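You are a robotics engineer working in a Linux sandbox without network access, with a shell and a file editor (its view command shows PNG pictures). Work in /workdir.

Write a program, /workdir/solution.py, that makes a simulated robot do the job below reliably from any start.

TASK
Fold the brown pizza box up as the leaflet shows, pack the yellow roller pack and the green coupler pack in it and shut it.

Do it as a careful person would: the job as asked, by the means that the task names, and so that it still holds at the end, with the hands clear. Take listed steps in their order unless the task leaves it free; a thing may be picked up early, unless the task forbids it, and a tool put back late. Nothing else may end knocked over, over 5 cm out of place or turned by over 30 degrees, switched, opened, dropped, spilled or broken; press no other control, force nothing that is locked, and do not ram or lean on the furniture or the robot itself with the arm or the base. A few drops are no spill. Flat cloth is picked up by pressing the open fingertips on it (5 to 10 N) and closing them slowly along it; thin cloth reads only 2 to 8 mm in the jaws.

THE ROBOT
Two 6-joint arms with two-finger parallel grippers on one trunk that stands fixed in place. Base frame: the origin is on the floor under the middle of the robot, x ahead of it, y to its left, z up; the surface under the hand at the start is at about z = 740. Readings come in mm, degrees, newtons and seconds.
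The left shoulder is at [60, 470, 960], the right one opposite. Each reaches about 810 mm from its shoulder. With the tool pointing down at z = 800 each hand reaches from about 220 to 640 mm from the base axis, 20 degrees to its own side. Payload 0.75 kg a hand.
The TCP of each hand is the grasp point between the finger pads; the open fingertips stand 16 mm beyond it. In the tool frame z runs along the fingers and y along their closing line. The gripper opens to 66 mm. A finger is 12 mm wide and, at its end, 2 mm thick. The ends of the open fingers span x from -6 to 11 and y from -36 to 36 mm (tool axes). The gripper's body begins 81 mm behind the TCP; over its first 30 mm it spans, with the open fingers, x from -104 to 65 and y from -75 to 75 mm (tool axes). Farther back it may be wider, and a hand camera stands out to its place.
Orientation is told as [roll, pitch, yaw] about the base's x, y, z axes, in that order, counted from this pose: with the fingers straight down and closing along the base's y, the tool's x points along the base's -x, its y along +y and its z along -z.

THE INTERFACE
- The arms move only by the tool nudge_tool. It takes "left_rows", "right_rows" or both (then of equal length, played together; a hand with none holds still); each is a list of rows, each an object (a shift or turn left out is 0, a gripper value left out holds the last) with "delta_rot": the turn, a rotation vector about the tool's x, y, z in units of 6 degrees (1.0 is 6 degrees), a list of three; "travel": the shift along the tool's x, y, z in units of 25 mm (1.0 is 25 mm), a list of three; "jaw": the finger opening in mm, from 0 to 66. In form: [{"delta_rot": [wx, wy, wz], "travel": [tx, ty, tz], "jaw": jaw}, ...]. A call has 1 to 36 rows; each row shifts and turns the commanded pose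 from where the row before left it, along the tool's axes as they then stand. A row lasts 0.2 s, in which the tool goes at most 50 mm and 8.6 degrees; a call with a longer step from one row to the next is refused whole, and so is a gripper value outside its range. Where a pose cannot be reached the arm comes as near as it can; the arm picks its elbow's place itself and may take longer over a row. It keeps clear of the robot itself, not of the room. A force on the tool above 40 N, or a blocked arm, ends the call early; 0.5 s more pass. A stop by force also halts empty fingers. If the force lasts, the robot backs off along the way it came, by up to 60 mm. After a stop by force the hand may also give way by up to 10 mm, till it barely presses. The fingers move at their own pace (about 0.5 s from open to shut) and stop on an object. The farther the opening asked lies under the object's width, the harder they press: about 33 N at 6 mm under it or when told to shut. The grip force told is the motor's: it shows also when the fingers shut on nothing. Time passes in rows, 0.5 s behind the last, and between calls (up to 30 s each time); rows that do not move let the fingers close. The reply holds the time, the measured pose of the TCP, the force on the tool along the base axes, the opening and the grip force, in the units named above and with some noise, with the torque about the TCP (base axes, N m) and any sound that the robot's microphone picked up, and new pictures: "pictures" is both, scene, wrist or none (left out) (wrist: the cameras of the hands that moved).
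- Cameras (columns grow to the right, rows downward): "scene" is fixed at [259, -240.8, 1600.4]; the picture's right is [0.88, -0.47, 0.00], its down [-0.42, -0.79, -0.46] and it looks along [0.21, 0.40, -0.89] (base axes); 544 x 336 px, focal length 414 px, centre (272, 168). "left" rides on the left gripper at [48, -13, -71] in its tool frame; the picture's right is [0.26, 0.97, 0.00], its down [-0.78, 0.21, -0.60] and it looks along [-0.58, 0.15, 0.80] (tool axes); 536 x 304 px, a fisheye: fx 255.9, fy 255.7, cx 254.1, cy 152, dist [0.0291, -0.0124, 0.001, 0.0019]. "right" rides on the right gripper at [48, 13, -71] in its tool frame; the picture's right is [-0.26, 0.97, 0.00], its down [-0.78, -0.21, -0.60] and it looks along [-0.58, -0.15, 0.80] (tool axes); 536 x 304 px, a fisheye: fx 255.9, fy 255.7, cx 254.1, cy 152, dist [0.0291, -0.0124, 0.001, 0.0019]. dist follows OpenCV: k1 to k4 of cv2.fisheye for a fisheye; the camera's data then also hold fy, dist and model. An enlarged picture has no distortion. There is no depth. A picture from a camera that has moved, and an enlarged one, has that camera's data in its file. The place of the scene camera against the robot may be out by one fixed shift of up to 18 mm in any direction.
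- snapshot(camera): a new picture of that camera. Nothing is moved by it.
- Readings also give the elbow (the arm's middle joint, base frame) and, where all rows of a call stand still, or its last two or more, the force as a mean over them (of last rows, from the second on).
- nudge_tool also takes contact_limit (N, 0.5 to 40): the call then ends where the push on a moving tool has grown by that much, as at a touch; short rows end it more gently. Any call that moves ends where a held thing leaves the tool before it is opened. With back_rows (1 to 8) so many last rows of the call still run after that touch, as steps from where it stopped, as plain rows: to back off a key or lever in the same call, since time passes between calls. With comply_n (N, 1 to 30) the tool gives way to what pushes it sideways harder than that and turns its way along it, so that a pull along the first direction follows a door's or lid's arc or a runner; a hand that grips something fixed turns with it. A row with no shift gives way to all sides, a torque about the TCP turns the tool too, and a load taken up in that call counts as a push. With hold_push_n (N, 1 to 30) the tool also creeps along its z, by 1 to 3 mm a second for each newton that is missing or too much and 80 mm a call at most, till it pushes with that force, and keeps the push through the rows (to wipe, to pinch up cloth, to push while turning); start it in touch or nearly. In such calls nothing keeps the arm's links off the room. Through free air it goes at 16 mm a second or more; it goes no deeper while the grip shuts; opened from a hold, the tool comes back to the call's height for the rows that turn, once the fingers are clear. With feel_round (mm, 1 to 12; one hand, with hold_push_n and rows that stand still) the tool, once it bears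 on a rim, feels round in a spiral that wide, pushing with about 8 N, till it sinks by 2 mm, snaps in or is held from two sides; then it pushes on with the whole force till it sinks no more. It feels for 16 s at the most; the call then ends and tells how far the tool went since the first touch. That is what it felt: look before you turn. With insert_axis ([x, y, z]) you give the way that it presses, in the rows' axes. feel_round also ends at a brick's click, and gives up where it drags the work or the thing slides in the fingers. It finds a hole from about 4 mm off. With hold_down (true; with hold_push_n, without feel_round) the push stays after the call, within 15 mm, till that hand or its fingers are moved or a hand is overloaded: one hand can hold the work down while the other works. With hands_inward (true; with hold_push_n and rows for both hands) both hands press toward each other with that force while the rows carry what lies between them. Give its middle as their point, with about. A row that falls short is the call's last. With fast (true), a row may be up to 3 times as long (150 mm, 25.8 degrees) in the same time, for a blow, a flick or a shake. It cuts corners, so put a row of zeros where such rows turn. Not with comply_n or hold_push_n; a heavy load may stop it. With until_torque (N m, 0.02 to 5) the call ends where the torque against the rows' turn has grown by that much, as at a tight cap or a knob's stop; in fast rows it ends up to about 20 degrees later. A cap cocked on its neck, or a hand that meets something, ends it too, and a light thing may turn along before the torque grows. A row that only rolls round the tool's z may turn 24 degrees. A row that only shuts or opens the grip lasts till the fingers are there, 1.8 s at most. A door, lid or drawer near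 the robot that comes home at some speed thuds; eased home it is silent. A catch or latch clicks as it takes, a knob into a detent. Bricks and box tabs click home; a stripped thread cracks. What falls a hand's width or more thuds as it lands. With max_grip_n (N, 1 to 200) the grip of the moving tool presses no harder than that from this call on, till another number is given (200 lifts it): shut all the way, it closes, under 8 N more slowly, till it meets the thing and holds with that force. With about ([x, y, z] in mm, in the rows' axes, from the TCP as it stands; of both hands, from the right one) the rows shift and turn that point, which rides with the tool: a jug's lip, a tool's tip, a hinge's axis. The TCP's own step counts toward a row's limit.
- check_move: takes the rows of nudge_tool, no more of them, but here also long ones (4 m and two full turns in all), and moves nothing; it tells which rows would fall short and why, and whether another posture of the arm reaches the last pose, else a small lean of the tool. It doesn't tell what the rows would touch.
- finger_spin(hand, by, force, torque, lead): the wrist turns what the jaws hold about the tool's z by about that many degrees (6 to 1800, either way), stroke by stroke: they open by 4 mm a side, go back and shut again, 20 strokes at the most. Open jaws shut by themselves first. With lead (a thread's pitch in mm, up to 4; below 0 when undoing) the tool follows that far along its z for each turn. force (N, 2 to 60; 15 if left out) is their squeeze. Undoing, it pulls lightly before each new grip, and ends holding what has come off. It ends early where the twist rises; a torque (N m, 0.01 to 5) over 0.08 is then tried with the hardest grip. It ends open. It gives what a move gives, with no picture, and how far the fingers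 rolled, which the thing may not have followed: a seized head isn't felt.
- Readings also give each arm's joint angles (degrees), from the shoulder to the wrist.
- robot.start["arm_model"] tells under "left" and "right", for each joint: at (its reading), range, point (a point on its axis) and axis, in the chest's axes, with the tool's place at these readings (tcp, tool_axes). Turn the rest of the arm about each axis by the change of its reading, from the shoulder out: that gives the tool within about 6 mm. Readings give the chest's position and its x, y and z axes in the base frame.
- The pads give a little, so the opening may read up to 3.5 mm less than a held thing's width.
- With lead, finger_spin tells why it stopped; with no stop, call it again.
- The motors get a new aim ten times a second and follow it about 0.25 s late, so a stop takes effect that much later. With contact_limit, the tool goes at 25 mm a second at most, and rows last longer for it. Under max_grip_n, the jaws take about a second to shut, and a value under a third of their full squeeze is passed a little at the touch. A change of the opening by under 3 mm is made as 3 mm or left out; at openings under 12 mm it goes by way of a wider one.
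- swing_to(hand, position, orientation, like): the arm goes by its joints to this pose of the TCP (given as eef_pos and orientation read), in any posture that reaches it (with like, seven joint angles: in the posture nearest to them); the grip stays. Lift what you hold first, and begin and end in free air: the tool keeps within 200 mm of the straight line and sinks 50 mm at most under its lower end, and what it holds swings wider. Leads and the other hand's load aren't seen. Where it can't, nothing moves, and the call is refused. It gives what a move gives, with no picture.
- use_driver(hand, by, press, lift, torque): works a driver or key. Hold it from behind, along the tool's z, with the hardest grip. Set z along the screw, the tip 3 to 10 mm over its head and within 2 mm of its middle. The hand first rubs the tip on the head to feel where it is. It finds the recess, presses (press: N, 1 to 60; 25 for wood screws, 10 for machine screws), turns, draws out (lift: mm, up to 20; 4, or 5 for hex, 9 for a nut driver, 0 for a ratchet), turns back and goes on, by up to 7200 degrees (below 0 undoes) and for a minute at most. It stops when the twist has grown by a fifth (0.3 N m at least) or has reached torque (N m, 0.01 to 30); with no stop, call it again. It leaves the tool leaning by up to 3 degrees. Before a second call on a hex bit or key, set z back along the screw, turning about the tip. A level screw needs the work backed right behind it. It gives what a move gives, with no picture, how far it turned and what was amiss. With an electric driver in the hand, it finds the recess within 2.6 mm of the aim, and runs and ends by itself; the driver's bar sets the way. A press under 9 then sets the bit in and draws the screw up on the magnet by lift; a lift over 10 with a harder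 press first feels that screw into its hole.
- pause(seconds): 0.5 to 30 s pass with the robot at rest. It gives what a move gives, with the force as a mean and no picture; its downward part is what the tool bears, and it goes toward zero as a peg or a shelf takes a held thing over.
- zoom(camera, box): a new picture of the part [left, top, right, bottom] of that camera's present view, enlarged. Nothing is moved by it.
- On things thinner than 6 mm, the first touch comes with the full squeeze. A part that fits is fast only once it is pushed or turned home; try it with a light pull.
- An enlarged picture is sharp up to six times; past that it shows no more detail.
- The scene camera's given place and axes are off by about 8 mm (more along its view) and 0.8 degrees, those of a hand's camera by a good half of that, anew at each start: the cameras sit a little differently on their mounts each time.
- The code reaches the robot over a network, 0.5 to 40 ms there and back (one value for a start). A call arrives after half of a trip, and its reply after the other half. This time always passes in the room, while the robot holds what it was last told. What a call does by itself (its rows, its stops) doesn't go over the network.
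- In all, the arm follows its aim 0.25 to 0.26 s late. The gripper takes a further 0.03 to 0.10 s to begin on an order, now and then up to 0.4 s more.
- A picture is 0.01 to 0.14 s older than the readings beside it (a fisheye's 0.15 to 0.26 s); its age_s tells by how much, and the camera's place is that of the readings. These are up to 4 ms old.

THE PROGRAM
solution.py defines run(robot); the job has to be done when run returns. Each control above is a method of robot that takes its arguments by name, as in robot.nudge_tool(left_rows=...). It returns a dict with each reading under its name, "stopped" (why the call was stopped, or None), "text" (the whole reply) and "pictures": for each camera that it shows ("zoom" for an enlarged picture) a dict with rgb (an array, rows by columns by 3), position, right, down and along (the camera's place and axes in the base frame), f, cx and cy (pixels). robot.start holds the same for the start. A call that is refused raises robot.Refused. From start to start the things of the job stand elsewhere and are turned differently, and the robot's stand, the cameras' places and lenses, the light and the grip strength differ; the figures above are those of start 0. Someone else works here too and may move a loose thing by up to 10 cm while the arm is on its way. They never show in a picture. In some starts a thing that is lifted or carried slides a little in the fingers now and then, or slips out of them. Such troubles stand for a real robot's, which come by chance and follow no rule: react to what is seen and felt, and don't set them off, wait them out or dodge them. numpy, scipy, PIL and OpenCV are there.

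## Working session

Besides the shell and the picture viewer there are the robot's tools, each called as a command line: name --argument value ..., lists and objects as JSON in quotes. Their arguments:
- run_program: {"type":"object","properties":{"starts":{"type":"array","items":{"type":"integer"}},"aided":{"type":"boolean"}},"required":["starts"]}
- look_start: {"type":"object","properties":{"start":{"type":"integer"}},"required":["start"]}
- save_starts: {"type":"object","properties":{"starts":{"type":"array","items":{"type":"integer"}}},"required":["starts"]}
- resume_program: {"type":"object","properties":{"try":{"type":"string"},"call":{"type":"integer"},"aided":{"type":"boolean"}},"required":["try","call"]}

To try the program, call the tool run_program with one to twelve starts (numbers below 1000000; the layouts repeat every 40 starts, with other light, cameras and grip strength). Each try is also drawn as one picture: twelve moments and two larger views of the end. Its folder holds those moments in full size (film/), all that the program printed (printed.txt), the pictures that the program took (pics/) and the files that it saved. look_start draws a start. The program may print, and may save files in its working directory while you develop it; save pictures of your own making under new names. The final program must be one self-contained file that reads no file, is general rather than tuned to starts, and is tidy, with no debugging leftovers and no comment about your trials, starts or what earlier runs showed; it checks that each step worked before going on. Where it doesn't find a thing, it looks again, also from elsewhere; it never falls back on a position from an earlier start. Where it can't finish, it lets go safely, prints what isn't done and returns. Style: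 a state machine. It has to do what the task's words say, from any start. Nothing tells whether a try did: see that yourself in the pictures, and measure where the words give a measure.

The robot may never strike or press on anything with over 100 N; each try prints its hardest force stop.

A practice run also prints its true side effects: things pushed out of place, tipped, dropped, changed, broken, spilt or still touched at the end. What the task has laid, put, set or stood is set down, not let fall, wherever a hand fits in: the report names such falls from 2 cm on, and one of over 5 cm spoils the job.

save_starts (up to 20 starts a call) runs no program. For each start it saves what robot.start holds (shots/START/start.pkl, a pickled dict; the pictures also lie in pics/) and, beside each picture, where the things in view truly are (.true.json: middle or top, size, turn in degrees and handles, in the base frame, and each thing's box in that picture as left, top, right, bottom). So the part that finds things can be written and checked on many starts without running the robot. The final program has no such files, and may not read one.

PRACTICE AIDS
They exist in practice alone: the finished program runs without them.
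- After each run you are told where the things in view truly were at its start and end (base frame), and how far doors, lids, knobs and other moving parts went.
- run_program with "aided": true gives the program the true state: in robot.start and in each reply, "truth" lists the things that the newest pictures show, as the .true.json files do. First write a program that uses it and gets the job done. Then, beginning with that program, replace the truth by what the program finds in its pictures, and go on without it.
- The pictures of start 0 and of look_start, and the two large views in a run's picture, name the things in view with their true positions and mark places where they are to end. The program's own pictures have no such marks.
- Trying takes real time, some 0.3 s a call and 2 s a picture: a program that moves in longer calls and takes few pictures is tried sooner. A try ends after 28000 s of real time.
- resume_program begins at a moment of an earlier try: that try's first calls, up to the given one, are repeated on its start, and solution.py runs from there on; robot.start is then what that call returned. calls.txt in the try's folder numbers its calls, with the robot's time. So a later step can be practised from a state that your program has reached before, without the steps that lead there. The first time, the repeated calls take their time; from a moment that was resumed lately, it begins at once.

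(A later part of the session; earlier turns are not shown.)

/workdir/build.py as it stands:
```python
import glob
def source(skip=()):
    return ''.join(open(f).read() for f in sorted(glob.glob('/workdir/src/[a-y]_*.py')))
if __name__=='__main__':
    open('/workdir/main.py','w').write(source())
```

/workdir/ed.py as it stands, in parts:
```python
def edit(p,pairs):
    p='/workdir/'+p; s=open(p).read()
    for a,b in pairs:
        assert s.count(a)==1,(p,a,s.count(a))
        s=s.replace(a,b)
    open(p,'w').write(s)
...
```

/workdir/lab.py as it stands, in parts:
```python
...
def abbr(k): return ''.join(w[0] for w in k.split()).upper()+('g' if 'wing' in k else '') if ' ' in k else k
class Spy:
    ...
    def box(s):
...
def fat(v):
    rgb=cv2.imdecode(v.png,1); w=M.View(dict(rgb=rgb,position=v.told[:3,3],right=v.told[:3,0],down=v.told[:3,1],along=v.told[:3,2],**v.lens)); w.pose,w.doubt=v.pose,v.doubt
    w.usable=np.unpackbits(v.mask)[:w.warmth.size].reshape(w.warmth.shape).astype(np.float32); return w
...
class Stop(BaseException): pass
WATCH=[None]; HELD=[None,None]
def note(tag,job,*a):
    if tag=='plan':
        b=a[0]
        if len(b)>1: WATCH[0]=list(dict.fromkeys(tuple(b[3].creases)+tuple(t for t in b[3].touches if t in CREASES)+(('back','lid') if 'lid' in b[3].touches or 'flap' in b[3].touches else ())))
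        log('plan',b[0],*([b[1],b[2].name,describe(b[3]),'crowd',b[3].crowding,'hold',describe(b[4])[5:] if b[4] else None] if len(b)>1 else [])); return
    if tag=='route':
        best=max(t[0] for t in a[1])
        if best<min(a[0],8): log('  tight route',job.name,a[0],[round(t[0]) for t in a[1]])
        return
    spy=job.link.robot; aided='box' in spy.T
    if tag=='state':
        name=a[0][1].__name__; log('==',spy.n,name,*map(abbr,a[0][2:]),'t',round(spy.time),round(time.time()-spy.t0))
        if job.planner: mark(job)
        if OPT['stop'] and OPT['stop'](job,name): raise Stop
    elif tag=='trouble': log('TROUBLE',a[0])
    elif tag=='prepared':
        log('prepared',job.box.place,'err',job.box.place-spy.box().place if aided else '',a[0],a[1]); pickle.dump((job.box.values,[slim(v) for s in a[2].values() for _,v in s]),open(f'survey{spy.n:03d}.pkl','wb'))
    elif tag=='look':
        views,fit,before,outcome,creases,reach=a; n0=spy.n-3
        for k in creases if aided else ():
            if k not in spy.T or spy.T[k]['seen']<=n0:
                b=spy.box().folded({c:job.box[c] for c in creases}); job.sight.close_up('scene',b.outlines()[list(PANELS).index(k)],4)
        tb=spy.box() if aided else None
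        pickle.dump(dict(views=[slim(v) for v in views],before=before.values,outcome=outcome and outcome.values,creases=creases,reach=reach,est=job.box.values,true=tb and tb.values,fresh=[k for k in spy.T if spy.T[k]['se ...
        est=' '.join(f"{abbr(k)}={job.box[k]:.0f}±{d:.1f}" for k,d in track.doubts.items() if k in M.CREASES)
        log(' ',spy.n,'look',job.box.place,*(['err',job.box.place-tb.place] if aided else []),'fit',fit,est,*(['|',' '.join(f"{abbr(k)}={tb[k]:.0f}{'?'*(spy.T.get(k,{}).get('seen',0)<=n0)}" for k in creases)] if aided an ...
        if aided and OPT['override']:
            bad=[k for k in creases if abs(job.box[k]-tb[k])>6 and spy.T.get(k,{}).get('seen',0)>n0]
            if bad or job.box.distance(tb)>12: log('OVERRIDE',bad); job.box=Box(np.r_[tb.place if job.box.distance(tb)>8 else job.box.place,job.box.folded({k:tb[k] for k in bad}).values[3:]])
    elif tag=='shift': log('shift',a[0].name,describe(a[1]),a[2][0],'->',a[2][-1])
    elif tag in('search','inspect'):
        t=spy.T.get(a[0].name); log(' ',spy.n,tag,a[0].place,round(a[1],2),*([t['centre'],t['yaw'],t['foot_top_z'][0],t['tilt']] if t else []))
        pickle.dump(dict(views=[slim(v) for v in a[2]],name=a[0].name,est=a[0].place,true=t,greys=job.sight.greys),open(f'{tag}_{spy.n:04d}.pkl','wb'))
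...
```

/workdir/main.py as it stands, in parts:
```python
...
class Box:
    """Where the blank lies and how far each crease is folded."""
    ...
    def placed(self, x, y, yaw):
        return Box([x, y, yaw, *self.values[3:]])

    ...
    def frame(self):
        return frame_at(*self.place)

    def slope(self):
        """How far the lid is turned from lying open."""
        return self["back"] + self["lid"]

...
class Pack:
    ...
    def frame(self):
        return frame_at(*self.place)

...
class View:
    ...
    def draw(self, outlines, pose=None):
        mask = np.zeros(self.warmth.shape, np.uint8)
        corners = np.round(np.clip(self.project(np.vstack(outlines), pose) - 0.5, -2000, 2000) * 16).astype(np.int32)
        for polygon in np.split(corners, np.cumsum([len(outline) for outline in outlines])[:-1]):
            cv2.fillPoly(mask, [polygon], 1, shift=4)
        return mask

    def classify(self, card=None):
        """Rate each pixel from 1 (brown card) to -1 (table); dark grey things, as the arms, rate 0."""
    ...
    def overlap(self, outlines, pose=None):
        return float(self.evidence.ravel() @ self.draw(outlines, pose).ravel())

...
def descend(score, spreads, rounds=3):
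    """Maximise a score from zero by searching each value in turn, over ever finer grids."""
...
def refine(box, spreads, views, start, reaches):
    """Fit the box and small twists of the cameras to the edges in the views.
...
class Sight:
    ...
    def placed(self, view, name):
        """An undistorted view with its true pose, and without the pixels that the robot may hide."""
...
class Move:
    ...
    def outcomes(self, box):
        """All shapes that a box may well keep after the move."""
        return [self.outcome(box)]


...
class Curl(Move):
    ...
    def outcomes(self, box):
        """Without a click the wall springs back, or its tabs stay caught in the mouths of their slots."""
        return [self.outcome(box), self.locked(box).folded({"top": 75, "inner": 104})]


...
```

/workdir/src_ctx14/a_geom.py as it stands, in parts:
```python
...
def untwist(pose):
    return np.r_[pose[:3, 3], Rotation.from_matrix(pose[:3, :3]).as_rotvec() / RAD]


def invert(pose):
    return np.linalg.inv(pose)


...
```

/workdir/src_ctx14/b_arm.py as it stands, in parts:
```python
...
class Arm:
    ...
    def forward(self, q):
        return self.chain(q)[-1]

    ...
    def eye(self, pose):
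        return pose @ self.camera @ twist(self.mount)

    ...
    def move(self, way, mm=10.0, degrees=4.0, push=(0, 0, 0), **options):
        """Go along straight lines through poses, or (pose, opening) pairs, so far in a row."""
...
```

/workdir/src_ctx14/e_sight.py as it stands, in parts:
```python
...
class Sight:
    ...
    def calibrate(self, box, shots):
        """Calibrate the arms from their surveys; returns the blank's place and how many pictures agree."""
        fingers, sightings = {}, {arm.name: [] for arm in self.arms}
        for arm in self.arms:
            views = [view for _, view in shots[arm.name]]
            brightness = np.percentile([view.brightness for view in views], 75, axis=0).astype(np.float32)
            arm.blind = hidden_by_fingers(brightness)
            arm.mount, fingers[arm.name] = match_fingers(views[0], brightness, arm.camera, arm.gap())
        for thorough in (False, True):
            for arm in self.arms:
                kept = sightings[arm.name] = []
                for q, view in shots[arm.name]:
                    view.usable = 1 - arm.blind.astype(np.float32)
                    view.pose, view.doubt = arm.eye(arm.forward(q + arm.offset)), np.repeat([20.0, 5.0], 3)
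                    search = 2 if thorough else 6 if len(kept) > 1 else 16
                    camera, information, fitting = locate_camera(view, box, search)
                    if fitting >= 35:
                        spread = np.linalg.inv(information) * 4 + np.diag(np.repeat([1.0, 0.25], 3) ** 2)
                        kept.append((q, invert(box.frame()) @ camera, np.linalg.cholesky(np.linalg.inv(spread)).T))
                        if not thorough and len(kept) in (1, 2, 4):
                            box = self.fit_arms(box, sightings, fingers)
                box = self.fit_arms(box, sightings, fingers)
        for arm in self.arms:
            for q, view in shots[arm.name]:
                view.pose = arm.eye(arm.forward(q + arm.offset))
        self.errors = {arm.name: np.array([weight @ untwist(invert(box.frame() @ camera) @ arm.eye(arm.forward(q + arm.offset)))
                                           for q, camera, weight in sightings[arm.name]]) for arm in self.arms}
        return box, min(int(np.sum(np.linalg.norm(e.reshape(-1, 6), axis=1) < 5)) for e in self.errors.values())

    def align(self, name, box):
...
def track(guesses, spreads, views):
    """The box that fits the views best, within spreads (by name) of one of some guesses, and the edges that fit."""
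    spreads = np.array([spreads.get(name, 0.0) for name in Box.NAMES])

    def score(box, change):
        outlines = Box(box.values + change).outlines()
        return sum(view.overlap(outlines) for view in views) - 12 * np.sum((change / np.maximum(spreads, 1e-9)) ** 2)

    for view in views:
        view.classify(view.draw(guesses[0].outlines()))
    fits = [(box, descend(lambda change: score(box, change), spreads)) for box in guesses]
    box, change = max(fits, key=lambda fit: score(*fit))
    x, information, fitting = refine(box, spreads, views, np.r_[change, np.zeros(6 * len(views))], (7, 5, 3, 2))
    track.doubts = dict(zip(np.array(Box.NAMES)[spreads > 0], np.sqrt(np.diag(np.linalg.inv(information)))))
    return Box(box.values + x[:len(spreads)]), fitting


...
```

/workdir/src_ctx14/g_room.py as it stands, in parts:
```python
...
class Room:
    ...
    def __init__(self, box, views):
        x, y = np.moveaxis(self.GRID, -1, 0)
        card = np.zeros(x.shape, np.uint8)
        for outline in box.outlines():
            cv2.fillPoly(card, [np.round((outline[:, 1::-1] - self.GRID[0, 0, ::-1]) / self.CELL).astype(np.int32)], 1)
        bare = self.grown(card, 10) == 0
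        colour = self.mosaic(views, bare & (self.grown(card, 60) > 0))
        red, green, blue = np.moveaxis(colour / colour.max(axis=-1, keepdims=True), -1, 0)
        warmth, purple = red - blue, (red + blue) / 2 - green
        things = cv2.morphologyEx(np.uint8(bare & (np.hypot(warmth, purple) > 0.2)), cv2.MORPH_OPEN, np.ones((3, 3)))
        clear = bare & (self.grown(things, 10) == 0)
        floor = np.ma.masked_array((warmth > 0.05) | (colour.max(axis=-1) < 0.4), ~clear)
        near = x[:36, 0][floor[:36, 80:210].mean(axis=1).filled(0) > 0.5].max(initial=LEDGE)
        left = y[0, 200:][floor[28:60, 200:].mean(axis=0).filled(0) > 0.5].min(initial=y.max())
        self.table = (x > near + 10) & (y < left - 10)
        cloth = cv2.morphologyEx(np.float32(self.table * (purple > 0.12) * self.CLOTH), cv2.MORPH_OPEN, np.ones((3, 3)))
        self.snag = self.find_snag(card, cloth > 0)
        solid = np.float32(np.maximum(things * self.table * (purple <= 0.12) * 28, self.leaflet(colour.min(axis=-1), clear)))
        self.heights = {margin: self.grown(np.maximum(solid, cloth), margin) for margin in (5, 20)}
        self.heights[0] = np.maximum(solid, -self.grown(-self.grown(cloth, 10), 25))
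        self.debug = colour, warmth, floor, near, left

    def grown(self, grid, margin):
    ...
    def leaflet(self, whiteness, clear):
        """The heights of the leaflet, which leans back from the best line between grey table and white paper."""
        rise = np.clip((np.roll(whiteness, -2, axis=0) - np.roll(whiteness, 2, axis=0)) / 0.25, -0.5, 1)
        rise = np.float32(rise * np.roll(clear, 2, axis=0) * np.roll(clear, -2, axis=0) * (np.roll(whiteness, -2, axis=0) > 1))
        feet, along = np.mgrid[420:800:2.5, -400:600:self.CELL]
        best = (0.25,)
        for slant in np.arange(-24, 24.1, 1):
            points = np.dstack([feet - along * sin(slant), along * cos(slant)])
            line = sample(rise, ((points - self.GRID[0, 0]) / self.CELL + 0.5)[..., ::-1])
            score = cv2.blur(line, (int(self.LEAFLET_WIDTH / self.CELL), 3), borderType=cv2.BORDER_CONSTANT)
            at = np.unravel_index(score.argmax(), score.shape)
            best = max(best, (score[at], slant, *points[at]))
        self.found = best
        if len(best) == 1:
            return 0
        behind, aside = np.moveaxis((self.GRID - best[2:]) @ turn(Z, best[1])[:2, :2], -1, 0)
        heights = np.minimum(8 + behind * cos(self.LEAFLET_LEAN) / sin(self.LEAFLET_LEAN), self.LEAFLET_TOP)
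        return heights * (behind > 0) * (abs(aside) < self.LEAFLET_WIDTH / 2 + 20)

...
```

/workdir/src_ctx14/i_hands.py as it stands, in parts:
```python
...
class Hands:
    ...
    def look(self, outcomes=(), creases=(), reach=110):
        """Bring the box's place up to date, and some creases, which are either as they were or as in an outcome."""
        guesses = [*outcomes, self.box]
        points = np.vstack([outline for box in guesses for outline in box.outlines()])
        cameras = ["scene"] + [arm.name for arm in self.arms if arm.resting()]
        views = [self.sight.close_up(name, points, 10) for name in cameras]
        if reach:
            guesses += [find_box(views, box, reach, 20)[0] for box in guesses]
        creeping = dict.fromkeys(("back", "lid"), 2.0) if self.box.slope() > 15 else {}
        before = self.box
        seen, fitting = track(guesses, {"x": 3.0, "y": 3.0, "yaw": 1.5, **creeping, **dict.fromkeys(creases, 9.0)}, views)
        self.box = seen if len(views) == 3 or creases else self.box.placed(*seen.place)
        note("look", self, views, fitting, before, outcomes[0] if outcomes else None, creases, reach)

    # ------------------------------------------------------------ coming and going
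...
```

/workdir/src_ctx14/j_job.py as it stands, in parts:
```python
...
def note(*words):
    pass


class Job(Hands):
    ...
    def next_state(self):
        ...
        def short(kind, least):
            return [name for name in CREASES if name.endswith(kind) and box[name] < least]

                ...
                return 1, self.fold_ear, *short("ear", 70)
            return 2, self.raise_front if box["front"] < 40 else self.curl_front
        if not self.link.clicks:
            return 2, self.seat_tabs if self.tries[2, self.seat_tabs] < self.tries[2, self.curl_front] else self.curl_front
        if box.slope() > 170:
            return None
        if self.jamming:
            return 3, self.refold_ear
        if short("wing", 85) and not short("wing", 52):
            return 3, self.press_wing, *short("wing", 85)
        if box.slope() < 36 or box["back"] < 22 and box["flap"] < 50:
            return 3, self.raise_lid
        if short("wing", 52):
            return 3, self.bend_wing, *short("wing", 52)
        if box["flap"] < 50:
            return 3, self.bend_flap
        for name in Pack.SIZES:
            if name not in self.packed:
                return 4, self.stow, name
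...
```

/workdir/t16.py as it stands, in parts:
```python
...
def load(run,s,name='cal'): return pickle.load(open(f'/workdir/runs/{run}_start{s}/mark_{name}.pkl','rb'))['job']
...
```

```bash
cd /workdir && (nohup python3 t18.py 25 16 15 39 2 18 1 3 4 6 8 9 10 11 12 13 17 19 20 21 22 23 24 26 27 28 30 31 32 34 35 36 37 38 > o_all.txt 2>&1 &) ; cat t37.py t38.py; grep -E "^==|look.*Wg" runs/093_start12/log.txt | sed -n '/bend_wing/,$p' | cut -c1-170
```

```text
"""errors of crease estimates in saved looks"""
from lab import *
from collections import defaultdict
E=defaultdict(list)
for f in sorted(glob.glob('runs/09[13]_start*/look_*.pkl')):
    d=pickle.load(open(f,'rb'))
    if not d['creases'] or d['true'] is None: continue
    e,t,b=Box(d['est']),Box(d['true']),Box(d['before']); o=Box(d['outcome']) if d['outcome'] is not None else b
    for k in d['creases']:
        E[k].append(e[k]-t[k])
        if abs(e[k]-t[k])>9 and not ('ear' in k and t[k]<20): print(f[5:-4],k,f"before {b[k]:.0f} out {o[k]:.0f} est {e[k]:.0f} true {t[k]:.0f}{'' if k in d['fresh'] else '?'}")
for k,v in E.items(): print(k,len(v),np.percentile(v,[0,10,50,90,100]))
"""score margins between outcome and before"""
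from lab import *
def margins(d):
    views=[fat(v) for v in d['views']]; b,o=Box(d['before']),Box(d['outcome']); guesses=[o,b]; guesses+=[find_box(views,x,110,20)[0] for x in guesses]
    sp={"x":3.,"y":3.,"yaw":1.5,**(dict.fromkeys(("back","lid"),2.0) if b.slope()>15 else {}),**dict.fromkeys(d['creases'],9.)}; spreads=np.array([sp.get(n,0.) for n in Box.NAMES])
    def score(box,change):
        outlines=Box(box.values+change).outlines(); return sum(v.overlap(outlines) for v in views)-12*np.sum((change/np.maximum(spreads,1e-9))**2)
    for v in views: v.classify(v.draw(guesses[0].outlines()))
    out=[]
    for g in guesses:
        c=descend(lambda ch: score(g,ch),spreads); x,_,fit=refine(g,spreads,views,np.r_[c,np.zeros(6*len(views))],(7,5,3,2)); k=d['creases'][0]
        out.append((round(score(g,c)),round(Box(g.values+c)[k]),round(Box(g.values+x[:len(spreads)])[k]),fit))
    return out
for f in sys.argv[1:]:
    d=pickle.load(open(f,'rb'))
    if d['outcome'] is None or 'wing' not in d['creases'][0]: continue
    k=d['creases'][0]; m=margins(d); print(f[5:-4],k,f"b {Box(d['before'])[k]:.0f} o {Box(d['outcome'])[k]:.0f} t {Box(d['true'])[k]:.0f}",[(a-m[0][0],*r) for a,*r in m],flush=True)
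== 475 bend_wing FWg NWg t 818 917
  506 look [368.1  24.2  -7.1] err [ 1.1 -1.8 -0.2] fit 342 back=41±0.6 lid=14±0.7 NWg=68±0.4 | NWg=71 back=43? lid=11
== 506 bend_wing FWg t 876 984
  554 look [363.3 130.5   0.6] err [1.6 0.2 0.2] fit 341 back=38±0.5 lid=17±0.6 FWg=69±0.4 | FWg=71 back=39 lid=16
== 554 press_wing FWg NWg t 968 1071
  586 look [364.8 131.1   0. ] err [ 1.8 -1.2  0. ] fit 440 back=-1±0.5 lid=5±0.7 NWg=80±1.1 | NWg=92 back=0? lid=4
== 586 press_wing FWg NWg t 1040 1142
  619 look [364.5 131.3   0.2] err [ 1.5 -2.5  0.2] fit 393 back=-2±0.5 lid=6±0.6 NWg=72±1.0 | NWg=98 back=0? lid=4
== 619 press_wing FWg NWg t 1100 1205
  650 look [366.1 133.3  -0.1] err [ 2.1 -2.  -0.1] fit 398 back=-1±0.5 lid=5±0.6 NWg=72±1.4 | NWg=98 back=0? lid=4
== 650 press_wing FWg NWg t 1156 1259
  681 look [367.  133.8  -0.2] err [ 2.5 -2.  -0.2] fit 413 back=-2±0.5 lid=6±0.6 NWg=70±1.0 | NWg=98 back=0? lid=4
== 681 press_wing FWg NWg t 1210 1308
  713 look [367.1 133.3  -0.3] err [ 2.6 -2.  -0.3] fit 409 back=-2±0.5 lid=6±0.6 NWg=70±1.2 | NWg=98 back=0? lid=4
== 713 press_wing FWg NWg t 1268 1365
  744 look [366.6 133.8  -0.1] err [ 2.6 -2.  -0.1] fit 397 back=-3±0.6 lid=7±0.7 FWg=89±0.3 | FWg=93 back=0? lid=4
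== 744 press_wing NWg t 1323 1416
  774 look [367.8 135.6  -0.2] err [ 2.3 -2.2 -0.2] fit 380 back=-3±0.5 lid=7±0.7 NWg=72±1.2 | NWg=98 back=0? lid=4
== 774 press_wing NWg t 1378 1468
  805 look [368.8 137.2  -0.5] err [ 1.6 -1.6  0.5] fit 380 back=-3±0.5 lid=7±0.6 NWg=75±1.3 | NWg=98 back=0? lid=4
== 805 press_wing NWg t 1434 1529
  835 look [369.3 137.7  -0.7] err [ 2.1 -2.   0.3] fit 390 back=-3±0.5 lid=7±0.6 NWg=73±1.2 | NWg=98 back=0? lid=4
== 835 press_wing NWg t 1480 1577
  866 look [370.8 139.3  -1.5] err [ 1.4 -1.9  0.5] fit 394 back=-2±0.5 lid=6±0.6 NWg=82±1.0 | NWg=98 back=0? lid=4
== 866 press_wing NWg t 1529 1627
  896 look [370.5 138.3  -2. ] err [ 1.6 -2.4 -0. ] fit 372 back=-3±0.5 lid=6±0.7 NWg=69±1.2 | NWg=99 back=0? lid=4
== 896 press_wing NWg t 1586 1686
  929 look [371.9 138.9  -2.2] err [ 1.4 -2.4 -0.2] fit 365 back=-2±0.5 lid=6±0.6 NWg=66±1.0 | NWg=99 back=0? lid=3
== 929 press_wing NWg t 1644 1746
  961 look [373.7 140.6  -2. ] err [ 2.3 -2.1  0. ] fit 380 back=-2±0.5 lid=6±0.6 NWg=82±1.0 | NWg=99 back=0? lid=4
```

```bash
cd /workdir && cat > t41.py <<'E'
"""silhouette against edge estimates of creases"""
from lab import *
def both(d):
    views=[fat(v) for v in d['views']]; b,o=Box(d['before']),Box(d['outcome']); guesses=[o,b]
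    est=Box(d['est']); guesses+=[x.placed(*est.place) for x in guesses]
    sp={"x":3.,"y":3.,"yaw":1.5,**(dict.fromkeys(("back","lid"),2.0) if b.slope()>15 else {}),**dict.fromkeys(d['creases'],9.)}; spreads=np.array([sp.get(n,0.) for n in Box.NAMES])
    def score(box,change):
        outlines=Box(box.values+change).outlines(); return sum(v.overlap(outlines) for v in views)-12*np.sum((change/np.maximum(spreads,1e-9))**2)
    for v in views: v.classify(v.draw(guesses[0].outlines()))
    fits=[(g,descend(lambda ch: score(g,ch),spreads)) for g in guesses[2:]]
    g,c=max(fits,key=lambda f:score(*f)); x,_,fit=refine(g,spreads,views,np.r_[c,np.zeros(6*len(views))],(7,5,3,2))
    x2,_,_=refine(Box(g.values+c),spreads/3,views,np.zeros(len(c)+6*len(views)),(3,2))
    return Box(g.values+c),Box(g.values+x[:len(c)]),Box(g.values+c+x2[:len(c)])
R=[]
for f in sorted(glob.glob('runs/093_start*/look_*.pkl')):
    d=pickle.load(open(f,'rb'))
    if d['outcome'] is None or not d['creases'] or not any(k in d['creases'] for k in ('back','lid')): continue
    s,r,r2=both(d); t=Box(d['true'])
    for k in d['creases']: R.append((f[9:-4],k,Box(d['before'])[k],Box(d['outcome'])[k],t[k],s[k],r[k],r2[k]))
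pickle.dump(R,open('t41.pkl','wb'))
E
time python3 t41.py; python3 - <<'E'
import pickle,numpy as np
np.set_printoptions(precision=1,suppress=True,linewidth=200)
R=pickle.load(open('/workdir/t41.pkl','rb'))
for key,sel in (('wing bend',lambda r:'wing' in r[1] and r[4]<80),('wing press',lambda r:'wing' in r[1] and r[4]>=80),('back',lambda r:r[1]=='back' and r[4]<80),('lid',lambda r:r[1]=='lid' and r[4]<80),('flap',lambda r:r[1]=='flap'),('back shut',lambda r:r[1]=='back' and r[4]>=80),('lid shut',lambda r:r[1]=='lid' and r[4]>=80)):
    A=np.array([r[2:] for r in R if sel(r)]); print(key,len(A),'true',np.percentile(A[:,2],[0,50,100]))
    for j,n in ((3,'sil'),(4,'ref'),(5,'ref2')): print('   ',n,np.percentile(A[:,j]-A[:,2],[0,10,50,90,100]))
E
```

```text
wing bend 24 true [70.6 71.  71.4]
    sil [-3.2 -1.2 -0.4  1.4  2.3]
    ref [-3.5 -3.3 -2.3 -1.4  2. ]
    ref2 [-3.3 -3.2 -2.2 -1.2  1.8]
wing press 36 true [86.1 93.4 99.1]
    sil [-4.3 -2.5 -0.5  1.1  1.7]
    ref [-32.2 -27.2  -3.5  -2.4   3.1]
    ref2 [-4.4 -3.7 -2.7  1.   3. ]
back 94 true [ 0.  38.2 43.8]
    sil [-6.5 -3.7 -1.3  1.   2.5]
    ref [-7.1 -3.5 -2.1  0.1  1.7]
    ref2 [-6.3 -3.4 -2.  -0.4  0.9]
lid 94 true [ 3.3 14.2 16.9]
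    sil [-3.6 -2.   1.6  4.3  9.8]
    ref [-4.2 -0.5  2.4  4.3 10.5]
    ref2 [-3.1 -0.4  2.3  4.4  8.7]
flap 45 true [ 1.   1.5 85.7]
    sil [-11.3  -6.   -2.2   3.6   7.5]
    ref [-15.4  -6.9  -1.2   1.9   7.4]
    ref2 [-8.4 -6.3 -2.1  1.9  4.5]
back shut 11 true [87.7 87.8 87.8]
    sil [-2.4 -2.4 -0.6  6.6  6.6]
    ref [-1.5 -0.3  1.3  3.6  5.1]
    ref2 [-0.9 -0.1  1.1  3.8  5. ]
lid shut 11 true [94.1 94.7 94.7]
    sil [-6.3 -5.4 -2.1  9.9 13.5]
    ref [-9.6 -9.2 -4.3  6.7 35. ]
    ref2 [-8.  -7.8 -2.9  9.1 15.7]
real	1m37.715s
user	1m10.184s
sys	0m1.723s
```

```bash
cd /workdir; pgrep -af t18; cat o_all.txt | cut -c1-260; sed -i "s/ or not any(k in d\['creases'\] for k in ('back','lid')): continue/ or any(k in d['creases'] for k in ('back','lid')): continue/; s/t41.pkl/t41b.pkl/" t41.py; time python3 t41.py;  python3 - <<'E'
import pickle,numpy as np
np.set_printoptions(precision=1,suppress=True,linewidth=200)
R=pickle.load(open('/workdir/t41b.pkl','rb'))
for key,sel in (('wall',lambda r:'wall' in r[1]),('ear',lambda r:'ear' in r[1] and r[4]>20),('front',lambda r:r[1]=='front'),('top',lambda r:r[1]=='top'),('inner',lambda r:r[1]=='inner')):
    A=np.array([r[2:] for r in R if sel(r)]); print(key,len(A),'true',np.percentile(A[:,2],[0,10,50,100]))
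    for j,n in ((3,'sil'),(4,'ref'),(5,'ref2')): print('   ',n,np.percentile(A[:,j]-A[:,2],[0,10,50,90,100]))
E
```

```text
25 [315 102   0] FW:l19 XXX While raising the side walls and their ears: the hands cannot reach it 6
16 [275 159 -33] slide(318,108,9) FW:l12 (390,117,9) NW:r65 FBE:l6 NFE:r26 NBE:l28 (294,90,-9) FFE:r14 (306,126,0) front:r2 (318,72,0) front:r10 (330,0,-9) back:l15 NWg:l1 (354,36,36) FWg:l5 (378,18,0) NWg:l2 FWg:l0 back:l5 flap:l5 y:r14 (318,0,0) g:r9 back:l3
15 [318  13  17] FW:l18 (396,99,4) NW:r41 (354,108,0) FBE:l5 (330,18,0) FFE:r2 (390,18,18) NFE:r2 (378,144,0) NBE:l13 front:r8 (330,72,0) front:r10 (366,90,0) back:l7 NWg:l2 (318,216,-9) FWg:l3 NWg:l9 FWg:l13 (318,198,0) back:l3 flap:l2 (318,36,0) y:r14 g:r17 
39 [287  74  24] slide(330,72,9) FW:l24 (408,90,14) NW:r28 NFE:r5 FBE:l15 (306,54,-9) FFE:r3 (366,144,0) NBE:l16 front:r7 (330,72,0) front:r10 (354,90,0) back:l10 NWg:l2 (318,216,-9) FWg:l4 NWg:l9 FWg:l13 (318,198,0) back:l3 flap:l2 (318,36,0) y:r12 g:r17 back
2 [352  41  34] slide(342,72,9) FW:l15 (390,108,9) NW:r41 FBE:l5 (330,18,0) FFE:r2 (378,18,18) NFE:r2 NBE:l26 (366,18,9) front:r3 front:r11 (354,90,0) back:l10 NWg:l2 (318,216,-9) FWg:l3 NWg:l9 FWg:l13 (318,198,0) back:l3 flap:l2 (318,36,0) y:r9 g:r16 back:l34
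wall 28 true [ 3.6 81.2 89.9 93.5]
    sil [-2.2 -1.1 -0.1  4.  21.3]
    ref [-2.7 -2.4 -1.9 -0.3  1.3]
    ref2 [-2.5 -2.4 -1.9 -0.2 25.5]
ear 62 true [78.5 84.7 86.9 95.8]
    sil [-3.  -0.2  2.7  6.1 21.3]
    ref [-7.3 -3.4 -0.2  6.9 12. ]
    ref2 [-4.4 -2.3  1.9  5.7 25.5]
front 16 true [36.5 45.  50.6 89.6]
    sil [-6.  -3.5 -0.2  3.3  3.9]
    ref [-16.5  -1.7   0.5   1.2   1.4]
    ref2 [-1.7 -1.   0.4  1.6  2.3]
top 16 true [-0.8 10.2 11.6 79.8]
    sil [-28.7 -19.   -2.    1.5   7.8]
    ref [-22.6 -18.3  -3.4  -1.7  -0.1]
    ref2 [-30.3 -19.3  -1.7   1.1   2.7]
inner 16 true [ -0.4   1.1   1.4 100.4]
    sil [-70.2 -35.    1.3   2.6  21.4]
    ref [-68.  -33.1   4.6  12.8  22. ]
    ref2 [-71.4 -36.4   2.2   4.4  20.3]
real	1m21.823s
user	0m54.705s
sys	0m1.392s
```

```bash
cd /workdir && python3 - <<'E'
from ed import edit,cut
edit('src/e_sight.py',[
('''    """The box that fits the views best, within spreads (by name) of one of some guesses, and the edges that fit."""
''','''    """The box that fits the views best, within spreads (by name) of one of some guesses.

    It is fitted to the brown areas and then to the edges; the wings' edges, card before card, are too faint for that.
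    """
'''),
('''    x, information, fitting = refine(box, spreads, views, np.r_[change, np.zeros(6 * len(views))], (7, 5, 3, 2))
    track.doubts = dict(zip(np.array(Box.NAMES)[spreads > 0], np.sqrt(np.diag(np.linalg.inv(information)))))
    return Box(box.values + x[:len(spreads)]), fitting
''','''    finer = refine(box, spreads, views, np.r_[change, np.zeros(6 * len(views))], (7, 5, 3, 2))[0][:len(spreads)]
    return Box(box.values + np.where([name.endswith("wing") for name in Box.NAMES], change, finer))
'''),
('''        self.errors = {arm.name: np.array([weight @ untwist(invert(box.frame() @ camera) @ arm.eye(arm.forward(q + arm.offset)))
                                           for q, camera, weight in sightings[arm.name]]) for arm in self.arms}
        return box, min(int(np.sum(np.linalg.norm(e.reshape(-1, 6), axis=1) < 5)) for e in self.errors.values())
''','''        misses = [[weight @ untwist(invert(box.frame() @ camera) @ arm.eye(arm.forward(q + arm.offset)))
                   for q, camera, weight in sightings[arm.name]] for arm in self.arms]
        return box, min(sum(np.linalg.norm(miss) < 5 for miss in part) for part in misses)
''')])
edit('src/i_hands.py',[
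('''        before = self.box
        seen, fitting = track(''','''        seen = track('''),
('''        self.box = seen if len(views) == 3 or creases else self.box.placed(*seen.place)
        note("look", self, views, fitting, before, outcomes[0] if outcomes else None, creases, reach)
''','''        note("before", self)
        self.box = seen if len(views) == 3 or creases else self.box.placed(*seen.place)
        note("look", self, views, outcomes[0] if outcomes else None, creases, reach)
''')])
edit('src/g_room.py',[("        self.debug = colour, warmth, floor, near, left\n",""),("        self.found = best\n","")])
edit('src/j_job.py',[
('''        if short("wing", 85) and not short("wing", 52):
            return 3, self.press_wing, *short("wing", 85)
''','''        pressed = Counter(move.creases[0] for move in self.done if isinstance(move, Squeeze))
        if (slack := [name for name in short("wing", 85) if pressed[name] < 3]) and not short("wing", 52):
            return 3, self.press_wing, *slack
''')])
edit('lab.py',[("        views,fit,before,outcome,creases,reach=a; n0=spy.n-3","        views,outcome,creases,reach=a; n0=spy.n-3; before=BEFORE[0]; fit=''"),
("WATCH=[None];","BEFORE=[None]; WATCH=[None];"),
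("    if tag=='route':","    if tag=='before': BEFORE[0]=job.box; return\n    if tag=='route':"),
("""est=' '.join(f"{abbr(k)}={job.box[k]:.0f}±{d:.1f}" for k,d in track.doubts.items() if k in M.CREASES)""","""est=' '.join(f"{abbr(k)}={job.box[k]:.0f}" for k in creases)""")])
E
cat src/a_geom.py src/b_arm.py
```

```text
"""Fold a pizza box from its flat blank, pack two packs in it and shut the lid.

Units are mm, degrees and newtons; poses are 4 x 4 matrices. The box frame lies on the table under the
middle of the box's floor, with x toward the far side wall and y toward the lid.
"""
import re
from collections import Counter
from contextlib import suppress
from functools import cached_property
from itertools import product

import cv2
import numpy as np
from scipy.optimize import least_squares
from scipy.spatial import ConvexHull
from scipy.spatial.transform import Rotation

RAD = np.pi / 180
TABLE = 740.0
X, Y, Z = np.eye(3)


class Failure(Exception):
    """Something that ends an attempt at a step."""


# ---------------------------------------------------------------- geometry

def sin(angle):
    return np.sin(angle * RAD)


def cos(angle):
    return np.cos(angle * RAD)


def unit(v):
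    return v / (np.linalg.norm(v, axis=-1, keepdims=True) + 1e-12)


def shift(x=0.0, y=0.0, z=0.0):
    pose = np.eye(4)
    pose[:3, 3] = x, y, z
    return pose


def turn(axis, angle):
    """Rotation about a unit axis through the origin."""
    x, y, z = axis
    cross = np.array([[0, -z, y], [z, 0, -x], [-y, x, 0]])
    pose = np.eye(4)
    pose[:3, :3] += sin(angle) * cross + (1 - cos(angle)) * cross @ cross
    return pose


def twist(v):
    """Pose from a shift and a rotation vector."""
    return shift(*v[:3]) @ turn(unit(v[3:]), np.linalg.norm(v[3:]))


def untwist(pose):
    return np.r_[pose[:3, 3], Rotation.from_matrix(pose[:3, :3]).as_rotvec() / RAD]


def invert(pose):
    return np.linalg.inv(pose)


def apply(pose, points):
    return np.asarray(points, float) @ pose[:3, :3].T + pose[:3, 3]


def blend(a, b, share):
    return a @ twist(share * untwist(invert(a) @ b))


def steps(a, b, size):
    """Values from a to b, both included, at most size apart."""
    return np.linspace(a, b, 1 + max(1, int(np.ceil(abs(b - a) / size))))


def block(xs, ys, zs):
    return np.array(list(product(xs, ys, zs)), float)


def frame_at(x, y, yaw, z=TABLE):
    return shift(x, y, z) @ turn(Z, yaw)


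DOWN = np.diag([-1.0, 1.0, -1.0, 1.0])


def leaning(toward, lean, yaw):
    """A tool that points down, yawed, with its top leant toward a compass direction."""
    return turn((-sin(toward), cos(toward), 0), lean) @ turn(Z, yaw) @ DOWN


# ---------------------------------------------------------------- arms

UPPER_ARM = np.array([59.55, 0.0, 300.0])
FOREARM, HAND = 300.0, 199.7
FLANGE = turn(Y, 90)
LOWEST = np.array([-170, -95, 26, -165, 18, -168])
HIGHEST = np.array([170, 67, 162, 165, 120, 168])
EASY_LOW = np.array([-170, -60, 52, -120, 33, -145])
EASY_HIGH = np.array([170, 60, 140, 120, 105, 145])
STIFFNESS = np.array([130, 265, 227, 30, 37, 10]) * RAD * 1000    # N mm for a degree
PLAY = np.array([0.04, 0.18, 0.1, 0.06, 0.05, 0.03])              # how far a link trails its motor
MOST_FELT = 29.0
OPEN = 66.0
TIP_X, TIP_Z, TIP_HALF = 4.2, 16.0, 5.8                           # the fingers' ends in the tool frame


def stretch(q):
    """How far out the wrist is from the shoulder, in metres."""
    return 0.306 * sin(q[1] + 11.2) + 0.3 * sin(q[1] + q[2])


def friction(q):
    """How far each moving joint trails its command."""
    return np.array([0.14, 0.38 + 0.95 * stretch(q), 0.36, 0.21, 0.2, 0.13])


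def sag(q):
    return np.array([0, 0.15 + 2.15 * stretch(q), 0.42, 0, 0, 0])


def tip(y=0.0):
    """The middle of a finger's end, y from the tool's axis."""
    return np.array([TIP_X, y, TIP_Z])


def tool_at(point, attitude, y=0.0):
    """The tool pose with this attitude that puts tip(y) at a point."""
    return shift(*point) @ attitude @ shift(*-tip(y))


class Arm:
    """One arm, moved in true joint angles: its calibration, sag, friction and load are fed forward."""

    def __init__(self, link, name):
        self.link, self.name = link, name
        self.side = 1 if name == "right" else -1
        self.shoulder = np.array([60.0, -470.0 * self.side, 960.0])
        self.offset = np.zeros(6)       # true joint angles less the readings
        self.camera = invert(self.reading()) @ View(link.state["pictures"][name]).told
        self.mount = np.zeros(6)        # twist of the camera from that told place
        self.blind = None               # pixels of the camera that the open fingers hide
        self.trim = np.zeros(6)
        self.drag = np.zeros(6)         # sense of each joint's last motion
        self.load = np.zeros(6)
        self.jaw = OPEN
        self.rest = None                # where the hand waits, and looks at the work from
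        self.holder = None              # the arm that holds the work against this one's push
        self.command, self.known = self.reading(), False        # the commanded pose, and whether it is sure
        self.aim = self.inverse(self.command)

    def chain(self, q):
        """The frames of the six joints and of the tool."""
        s = self.side
        frames = [shift(*self.shoulder) @ turn(Z, s * q[0])]
        for step in (turn(Y, q[1]), shift(*UPPER_ARM) @ turn(Y, q[2] - 90), shift(FOREARM) @ turn(X, s * q[3]),
                     turn(Y, q[4]), turn(X, s * q[5]), shift(HAND) @ FLANGE):
            frames.append(frames[-1] @ step)
        return frames

    def forward(self, q):
        return self.chain(q)[-1]

    def inverse(self, poses):
        """Joint angles for one or many tool poses; not a number beyond the arm's length."""
        wrist = poses[..., :3, 3] - HAND * poses[..., :3, 2] - self.shoulder
        upper, span = np.linalg.norm(UPPER_ARM), np.linalg.norm(wrist, axis=-1)
        span = np.where((span < upper + FOREARM) & (span > 50), span, np.nan)
        crook = np.arctan2(UPPER_ARM[0], UPPER_ARM[2]) / RAD
        rise = np.arccos((upper ** 2 + span ** 2 - FOREARM ** 2) / (2 * upper * span)) / RAD
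        bend = np.arccos((upper ** 2 + FOREARM ** 2 - span ** 2) / (2 * upper * FOREARM)) / RAD
        waist = np.arctan2(wrist[..., 1], wrist[..., 0]) / RAD
        lift = np.arccos(wrist[..., 2] / span) / RAD - rise - crook
        elbow = 180 - bend + crook
        pitch = lift + elbow - 90
        along = np.stack([cos(waist) * cos(pitch), sin(waist) * cos(pitch), -sin(pitch)], axis=-1)
        across = np.stack([-sin(waist), cos(waist), 0 * waist], axis=-1)
        m = np.stack([along, across, np.cross(along, across)], axis=-2) @ poses[..., :3, :3]
        return np.stack([self.side * waist, lift, elbow, self.side * np.arctan2(m[..., 1, 2], -m[..., 2, 2]) / RAD,
                         np.arccos(np.clip(m[..., 0, 2], -1, 1)) / RAD,
                         self.side * np.arctan2(m[..., 0, 1], -m[..., 0, 0]) / RAD], axis=-1)

    def strain(self, poses):
        """How awkward each series of tool poses is; infinite where the arm cannot go through it."""
        q = self.inverse(poses) - self.offset
        possible = ((q > LOWEST) & (q < HIGHEST)).all(axis=(-2, -1))
        possible &= (abs(np.diff(q, axis=-2)) < 60).all(axis=(-2, -1))
        excess = np.maximum(0, np.maximum(EASY_LOW - q, q - EASY_HIGH)).sum(axis=-1).max(axis=-1)
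        return np.where(possible, excess, np.inf)

    def leverage(self, q):
        """The matrix that takes a force and a moment about the TCP to the joints' torques."""
        frames = self.chain(q)
        axes = np.array([f[:3, k] for f, k in zip(frames, (2, 1, 1, 0, 1, 0))])
        axes[[0, 3, 5]] *= self.side
        return np.c_[np.cross(axes, frames[-1][:3, 3] - np.array([f[:3, 3] for f in frames[:6]])), axes]

    def lag(self, at=0.0):
        """From where tip(at) is to where it is aimed."""
        return apply(self.goal(), tip(at)) - apply(self.pose(), tip(at))

    def softness(self, at=0.0):
        """The matrix that takes a force at tip(at) to how far it gives way."""
        lever = self.goal()[:3, :3] @ tip(at)
        torques = np.c_[np.eye(3), np.cross(lever, np.eye(3))] @ self.leverage(self.aim).T
        return torques / STIFFNESS @ torques.T * RAD

    def reading(self):
        roll, pitch, yaw = self.link.state[self.name + "_orientation"]
        return shift(*self.link.state[self.name + "_eef_pos"]) @ turn(Z, yaw) @ turn(Y, pitch) @ turn(X, roll) @ DOWN

    def joints(self):
        """The true joint angles, from the readings."""
        read = self.inverse(self.reading())
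        effort = (self.inverse(self.command) - read + sag(read)) / friction(read)
        return read + self.offset - PLAY * np.clip(effort, -1, 1)

    def pose(self):
        return self.forward(self.joints())

    def eye(self, pose):
        return pose @ self.camera @ twist(self.mount)

    def goal(self):
        return self.forward(self.aim)

    def gap(self):
        return self.link.state[self.name + "_finger_gap"]

    def resting(self):
        return np.linalg.norm((self.goal() - self.rest)[:3, 3]) < 25

    def limbs(self):
        """Points along the arm and the hand, each with how thick they are there."""
        frames = self.chain(self.joints())
        joints, half = [frame[:3, 3] for frame in frames], self.gap() / 2
        hand = [((-85, 0, -115), (45, 0, -85), 32), ((0, -30, -105), (0, 30, -105), 40), ((0, 0, -110), (0, 0, -220), 45)]
        hand += [((4, s * (half + 2), 10), (0, s * (half + 20), -75), 20) for s in (-1, 1)]
        parts = [(a, b, 48) for a, b in zip(joints[1:4], joints[2:5])]
        parts += [(*apply(frames[-1], ends), radius) for *ends, radius in hand]
        return np.vstack([np.c_[np.linspace(a, b, 10), np.full(10, radius)] for a, b, radius in parts])

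    def force(self):
        return np.array(self.link.state[self.name + "_contact_force"])

    def anchor(self, pose):
        """Swing to a pose as it is read, which makes the commanded pose known."""
        angles = Rotation.from_matrix((pose @ DOWN)[:3, :3]).as_euler("xyz", degrees=True)
        self.link.call("swing_to", hand=self.name, position=pose[:3, 3].tolist(), orientation=angles.tolist(),
                       like=list(self.link.state[self.name + "_joint angles"]))
        self.command, self.trim, self.drag, self.load = pose, np.zeros(6), np.zeros(6), np.zeros(6)
        self.aim, self.known = self.joints(), True

    def slacken(self):
        """Take the measured pose for the commanded one, as the robot does at a stop."""
        read = self.inverse(self.reading())
        self.command, self.known = self.forward(read - 0.85 * sag(read)), False

    def feed(self, q):
        """The command for joint angles, eased where friction and load together would read too much force."""
        leverage = self.leverage(q)
        torques = (friction(q) + PLAY) * self.drag * STIFFNESS + leverage @ self.load
        felt = np.linalg.norm(np.linalg.solve(leverage, torques)[:3])
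        return q - self.offset + self.trim - sag(q) + torques / STIFFNESS / max(1.0, felt / MOST_FELT)

    def meet(self, force, point):
        """The command with which the fingertips, pressed on the work, meet the level part of a push at a point."""
        lever, level = self.goal()[:3, :3] @ tip(), -0.85 * force * (1, 1, 0)
        couple = np.clip(np.cross(point - apply(self.goal(), tip()), level)[2], -500, 500)
        total = level + self.load[2] * Z
        self.load = np.r_[total, np.cross(lever, total) + couple * Z]
        return self.feed(self.aim)

    def follow(self, path, push=(0, 0, 0), at=0.0, rest=0, **options):
        """Play a list of (true joint angles, opening), pushing at tip(at) with one force, or one for each."""
        if not np.isfinite([q for q, _ in path]).all():
            raise Failure(f"the {self.name} hand cannot reach far enough")
        targets, start = [], self.load
        for k, ((q, jaw), force) in enumerate(zip(path, np.broadcast_to(push, (len(path), 3)))):
            motion = q - self.aim
            if abs(motion).max() > 1e-3:
                self.drag = np.tanh(motion / max(0.02, 0.06 * abs(motion).max()))
            wrench = np.r_[force, np.cross(self.forward(q)[:3, :3] @ tip(at), force)]
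            self.load = start + (wrench - start) * min(1.0, (k + 1) / min(2, len(path)))
            self.aim = q
            targets.append({self: (self.feed(q), jaw)})
            if self.holder:
                targets[-1][self.holder] = self.holder.meet(self.load[:3], apply(self.goal(), tip(at))), OPEN
        self.link.send(targets + targets[-1:] * rest, **options)

    def move(self, way, mm=10.0, degrees=4.0, push=(0, 0, 0), **options):
        """Go along straight lines through poses, or (pose, opening) pairs, so far in a row."""
        way = way if isinstance(way, list) else [way]
        path, forces, pose, jaw = [], [], self.goal(), self.jaw
        for item, force in zip(way, np.broadcast_to(push, (len(way), 3))):
            end, end_jaw = item if isinstance(item, tuple) else (item, jaw)
            step = untwist(invert(pose) @ end)
            count = int(max(np.linalg.norm(step[:3]) / mm, np.linalg.norm(step[3:]) / degrees) - 1e-3) + 1
            for share in np.arange(1, count + 1) / count:
                path.append((self.inverse(blend(pose, end, share)), jaw + share * (end_jaw - jaw)))
                forces.append(force)
            pose, jaw = end, end_jaw
        self.follow(path, forces, **options)

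    def grip(self, jaw, rows=3, **options):
        self.link.send([{self: (self.inverse(self.command), jaw)}] * rows, **options)

    def settle(self, tolerance=1.0, tries=2):
        """Trim away what is left between the aim and the measured pose, in free air."""
        for _ in range(tries):
            error = self.aim - self.joints()
            miss = untwist(invert(self.pose()) @ self.goal())
            if np.linalg.norm(miss[:3]) < tolerance and np.linalg.norm(miss[3:]) < 0.4 * tolerance:
                return
            sense = np.where(abs(error) > 0.06, np.sign(error), self.drag)
            onward = sense * self.drag > 0.5
            self.trim += np.where(onward | (abs(self.drag) < 0.5), 0.8, 0.5) * error
            self.drag = np.where(onward, sense, 0.8 * sense)
            self.link.send([{self: (self.feed(self.aim), self.jaw)}])

    def touch_down(self, pose, push, at=0.0):
        """Put tip(at) down on the table in a pose; returns the shift from that pose to where it meets the table."""
        self.move(shift(z=10) @ pose, mm=20)
        self.settle()
        self.move([pose] * 3, mm=4, push=np.outer((0, 0.5, 1), -push * Z), at=at, rest=1)
        level = shift(z=np.clip(-self.lag(at)[2], -3, 5))
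        self.aim = self.inverse(level @ pose)
        return level

    def bear_down(self, push, aside):
        """Press on what the fingertips touch, aiming a little aside; the joints wind up the way of the load."""
        self.aim = self.inverse(shift(*aside) @ self.goal())
        self.drag = np.tanh(self.leverage(self.aim)[:, 2] * -push / STIFFNESS / 0.1)
        self.move([self.goal()] * 2, push=-push * Z)

    def raised(self, q, height):
        """The joints with the tool lifted to a height over the table, drawn in where the arm is too short."""
        pose = self.forward(q)
        if pose[2, 3] >= TABLE + height:
            return q
        pose[2, 3] = TABLE + height
        while not self.inverse(pose)[2] > 24:
            pose[:2, 3] += 3 * unit(self.shoulder[:2] - pose[:2, 3])
        return self.inverse(pose)

    def route(self, start, end, height):
        """Joint angles for each row of a way up to a height, across by the joints and down."""
        up, over = self.raised(start, height), self.raised(end, height)
        path = []
        for a, b, floor in ((start, up, 0), (up, over, height), (over, end, 0)):
            first, last = self.forward(a), self.forward(b)
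            count = int(np.ceil(max(abs(b - a).max() / 7.5, np.linalg.norm((last - first)[:3, 3]) / 30) - 1e-3))
            for share in np.arange(1, count + 1) / max(count, 1):
                path.append(self.raised(a + share * (b - a), floor) if floor else self.inverse(blend(first, last, share)))
        return path or [end]

    def travel(self, path, jaw=OPEN):
        self.trim = 0.5 * self.trim
        self.follow([(q, jaw) for q in path], rest=1)

    def go(self, pose, height):
        self.travel(self.route(self.aim, self.inverse(pose), height))


class Link:
    """The robot's controls and its latest readings."""

    def __init__(self, robot):
        self.robot, self.state, self.clicks = robot, robot.start, 0
        self.arms = [Arm(self, name) for name in ("left", "right")]

    def call(self, control, **arguments):
        try:
            reply = getattr(self.robot, control)(**arguments)
        except self.robot.Refused as refusal:
            raise Failure(f"{control} was refused: {refusal}") from refusal
        self.clicks += reply["text"].count("click")
        if "left_eef_pos" in reply:
            self.state = reply
        return reply

    def send(self, targets, **options):
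        """Command a list of targets, a row each unless it is too far: for some arms, joint readings and an opening.

        Card that slides between the jaws stops a call as if it had been lost; then the remaining targets follow.
        """
        arms = list(targets[0])
        poses, jaws, numbers = [[arm.command for arm in arms]], [None], [None]
        for number, target in enumerate(targets):
            spans = [(start, arm.forward(target[arm][0])) for start, arm in zip(poses[-1], arms)]
            sizes = np.linalg.norm([untwist(invert(start) @ end).reshape(2, 3) for start, end in spans], axis=2)
            count = int((sizes / (48, 8.4)).max()) + 1
            poses += [[blend(start, end, k / count) for start, end in spans] for k in range(1, count + 1)]
            jaws += [[float(np.clip(target[arm][1], 0, OPEN)) for arm in arms]] * count
            numbers += [number] * count
        for first in range(1, len(poses), 36):
            rows = {arm.name + "_rows": [] for arm in arms}
            for k, (a, arm) in product(range(first, min(first + 36, len(poses))), enumerate(arms)):
                step = untwist(invert(poses[k - 1][a]) @ poses[k][a])
                rows[arm.name + "_rows"].append({"travel": (step[:3] / 25).tolist(),
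                                                 "delta_rot": (step[3:] / 6).tolist(), "jaw": jaws[k][a]})
            reply = self.call("nudge_tool", **rows, **options)
            for arm, pose, jaw in zip(arms, poses[k], jaws[k]):
                arm.command, arm.jaw = pose, jaw
            if reply["stopped"]:
                for arm in self.arms:
                    arm.slacken()
                if slip := re.search(r"row (\d+).*held thing", reply["stopped"]):
                    remaining = targets[numbers[min(k, first - 1 + int(slip[1]))] + 1:]
                    return self.send(remaining, **options) if remaining else None
                for arm in self.arms:
                    arm.aim, arm.load = arm.joints(), np.zeros(6)
                raise Failure(reply["stopped"])
```

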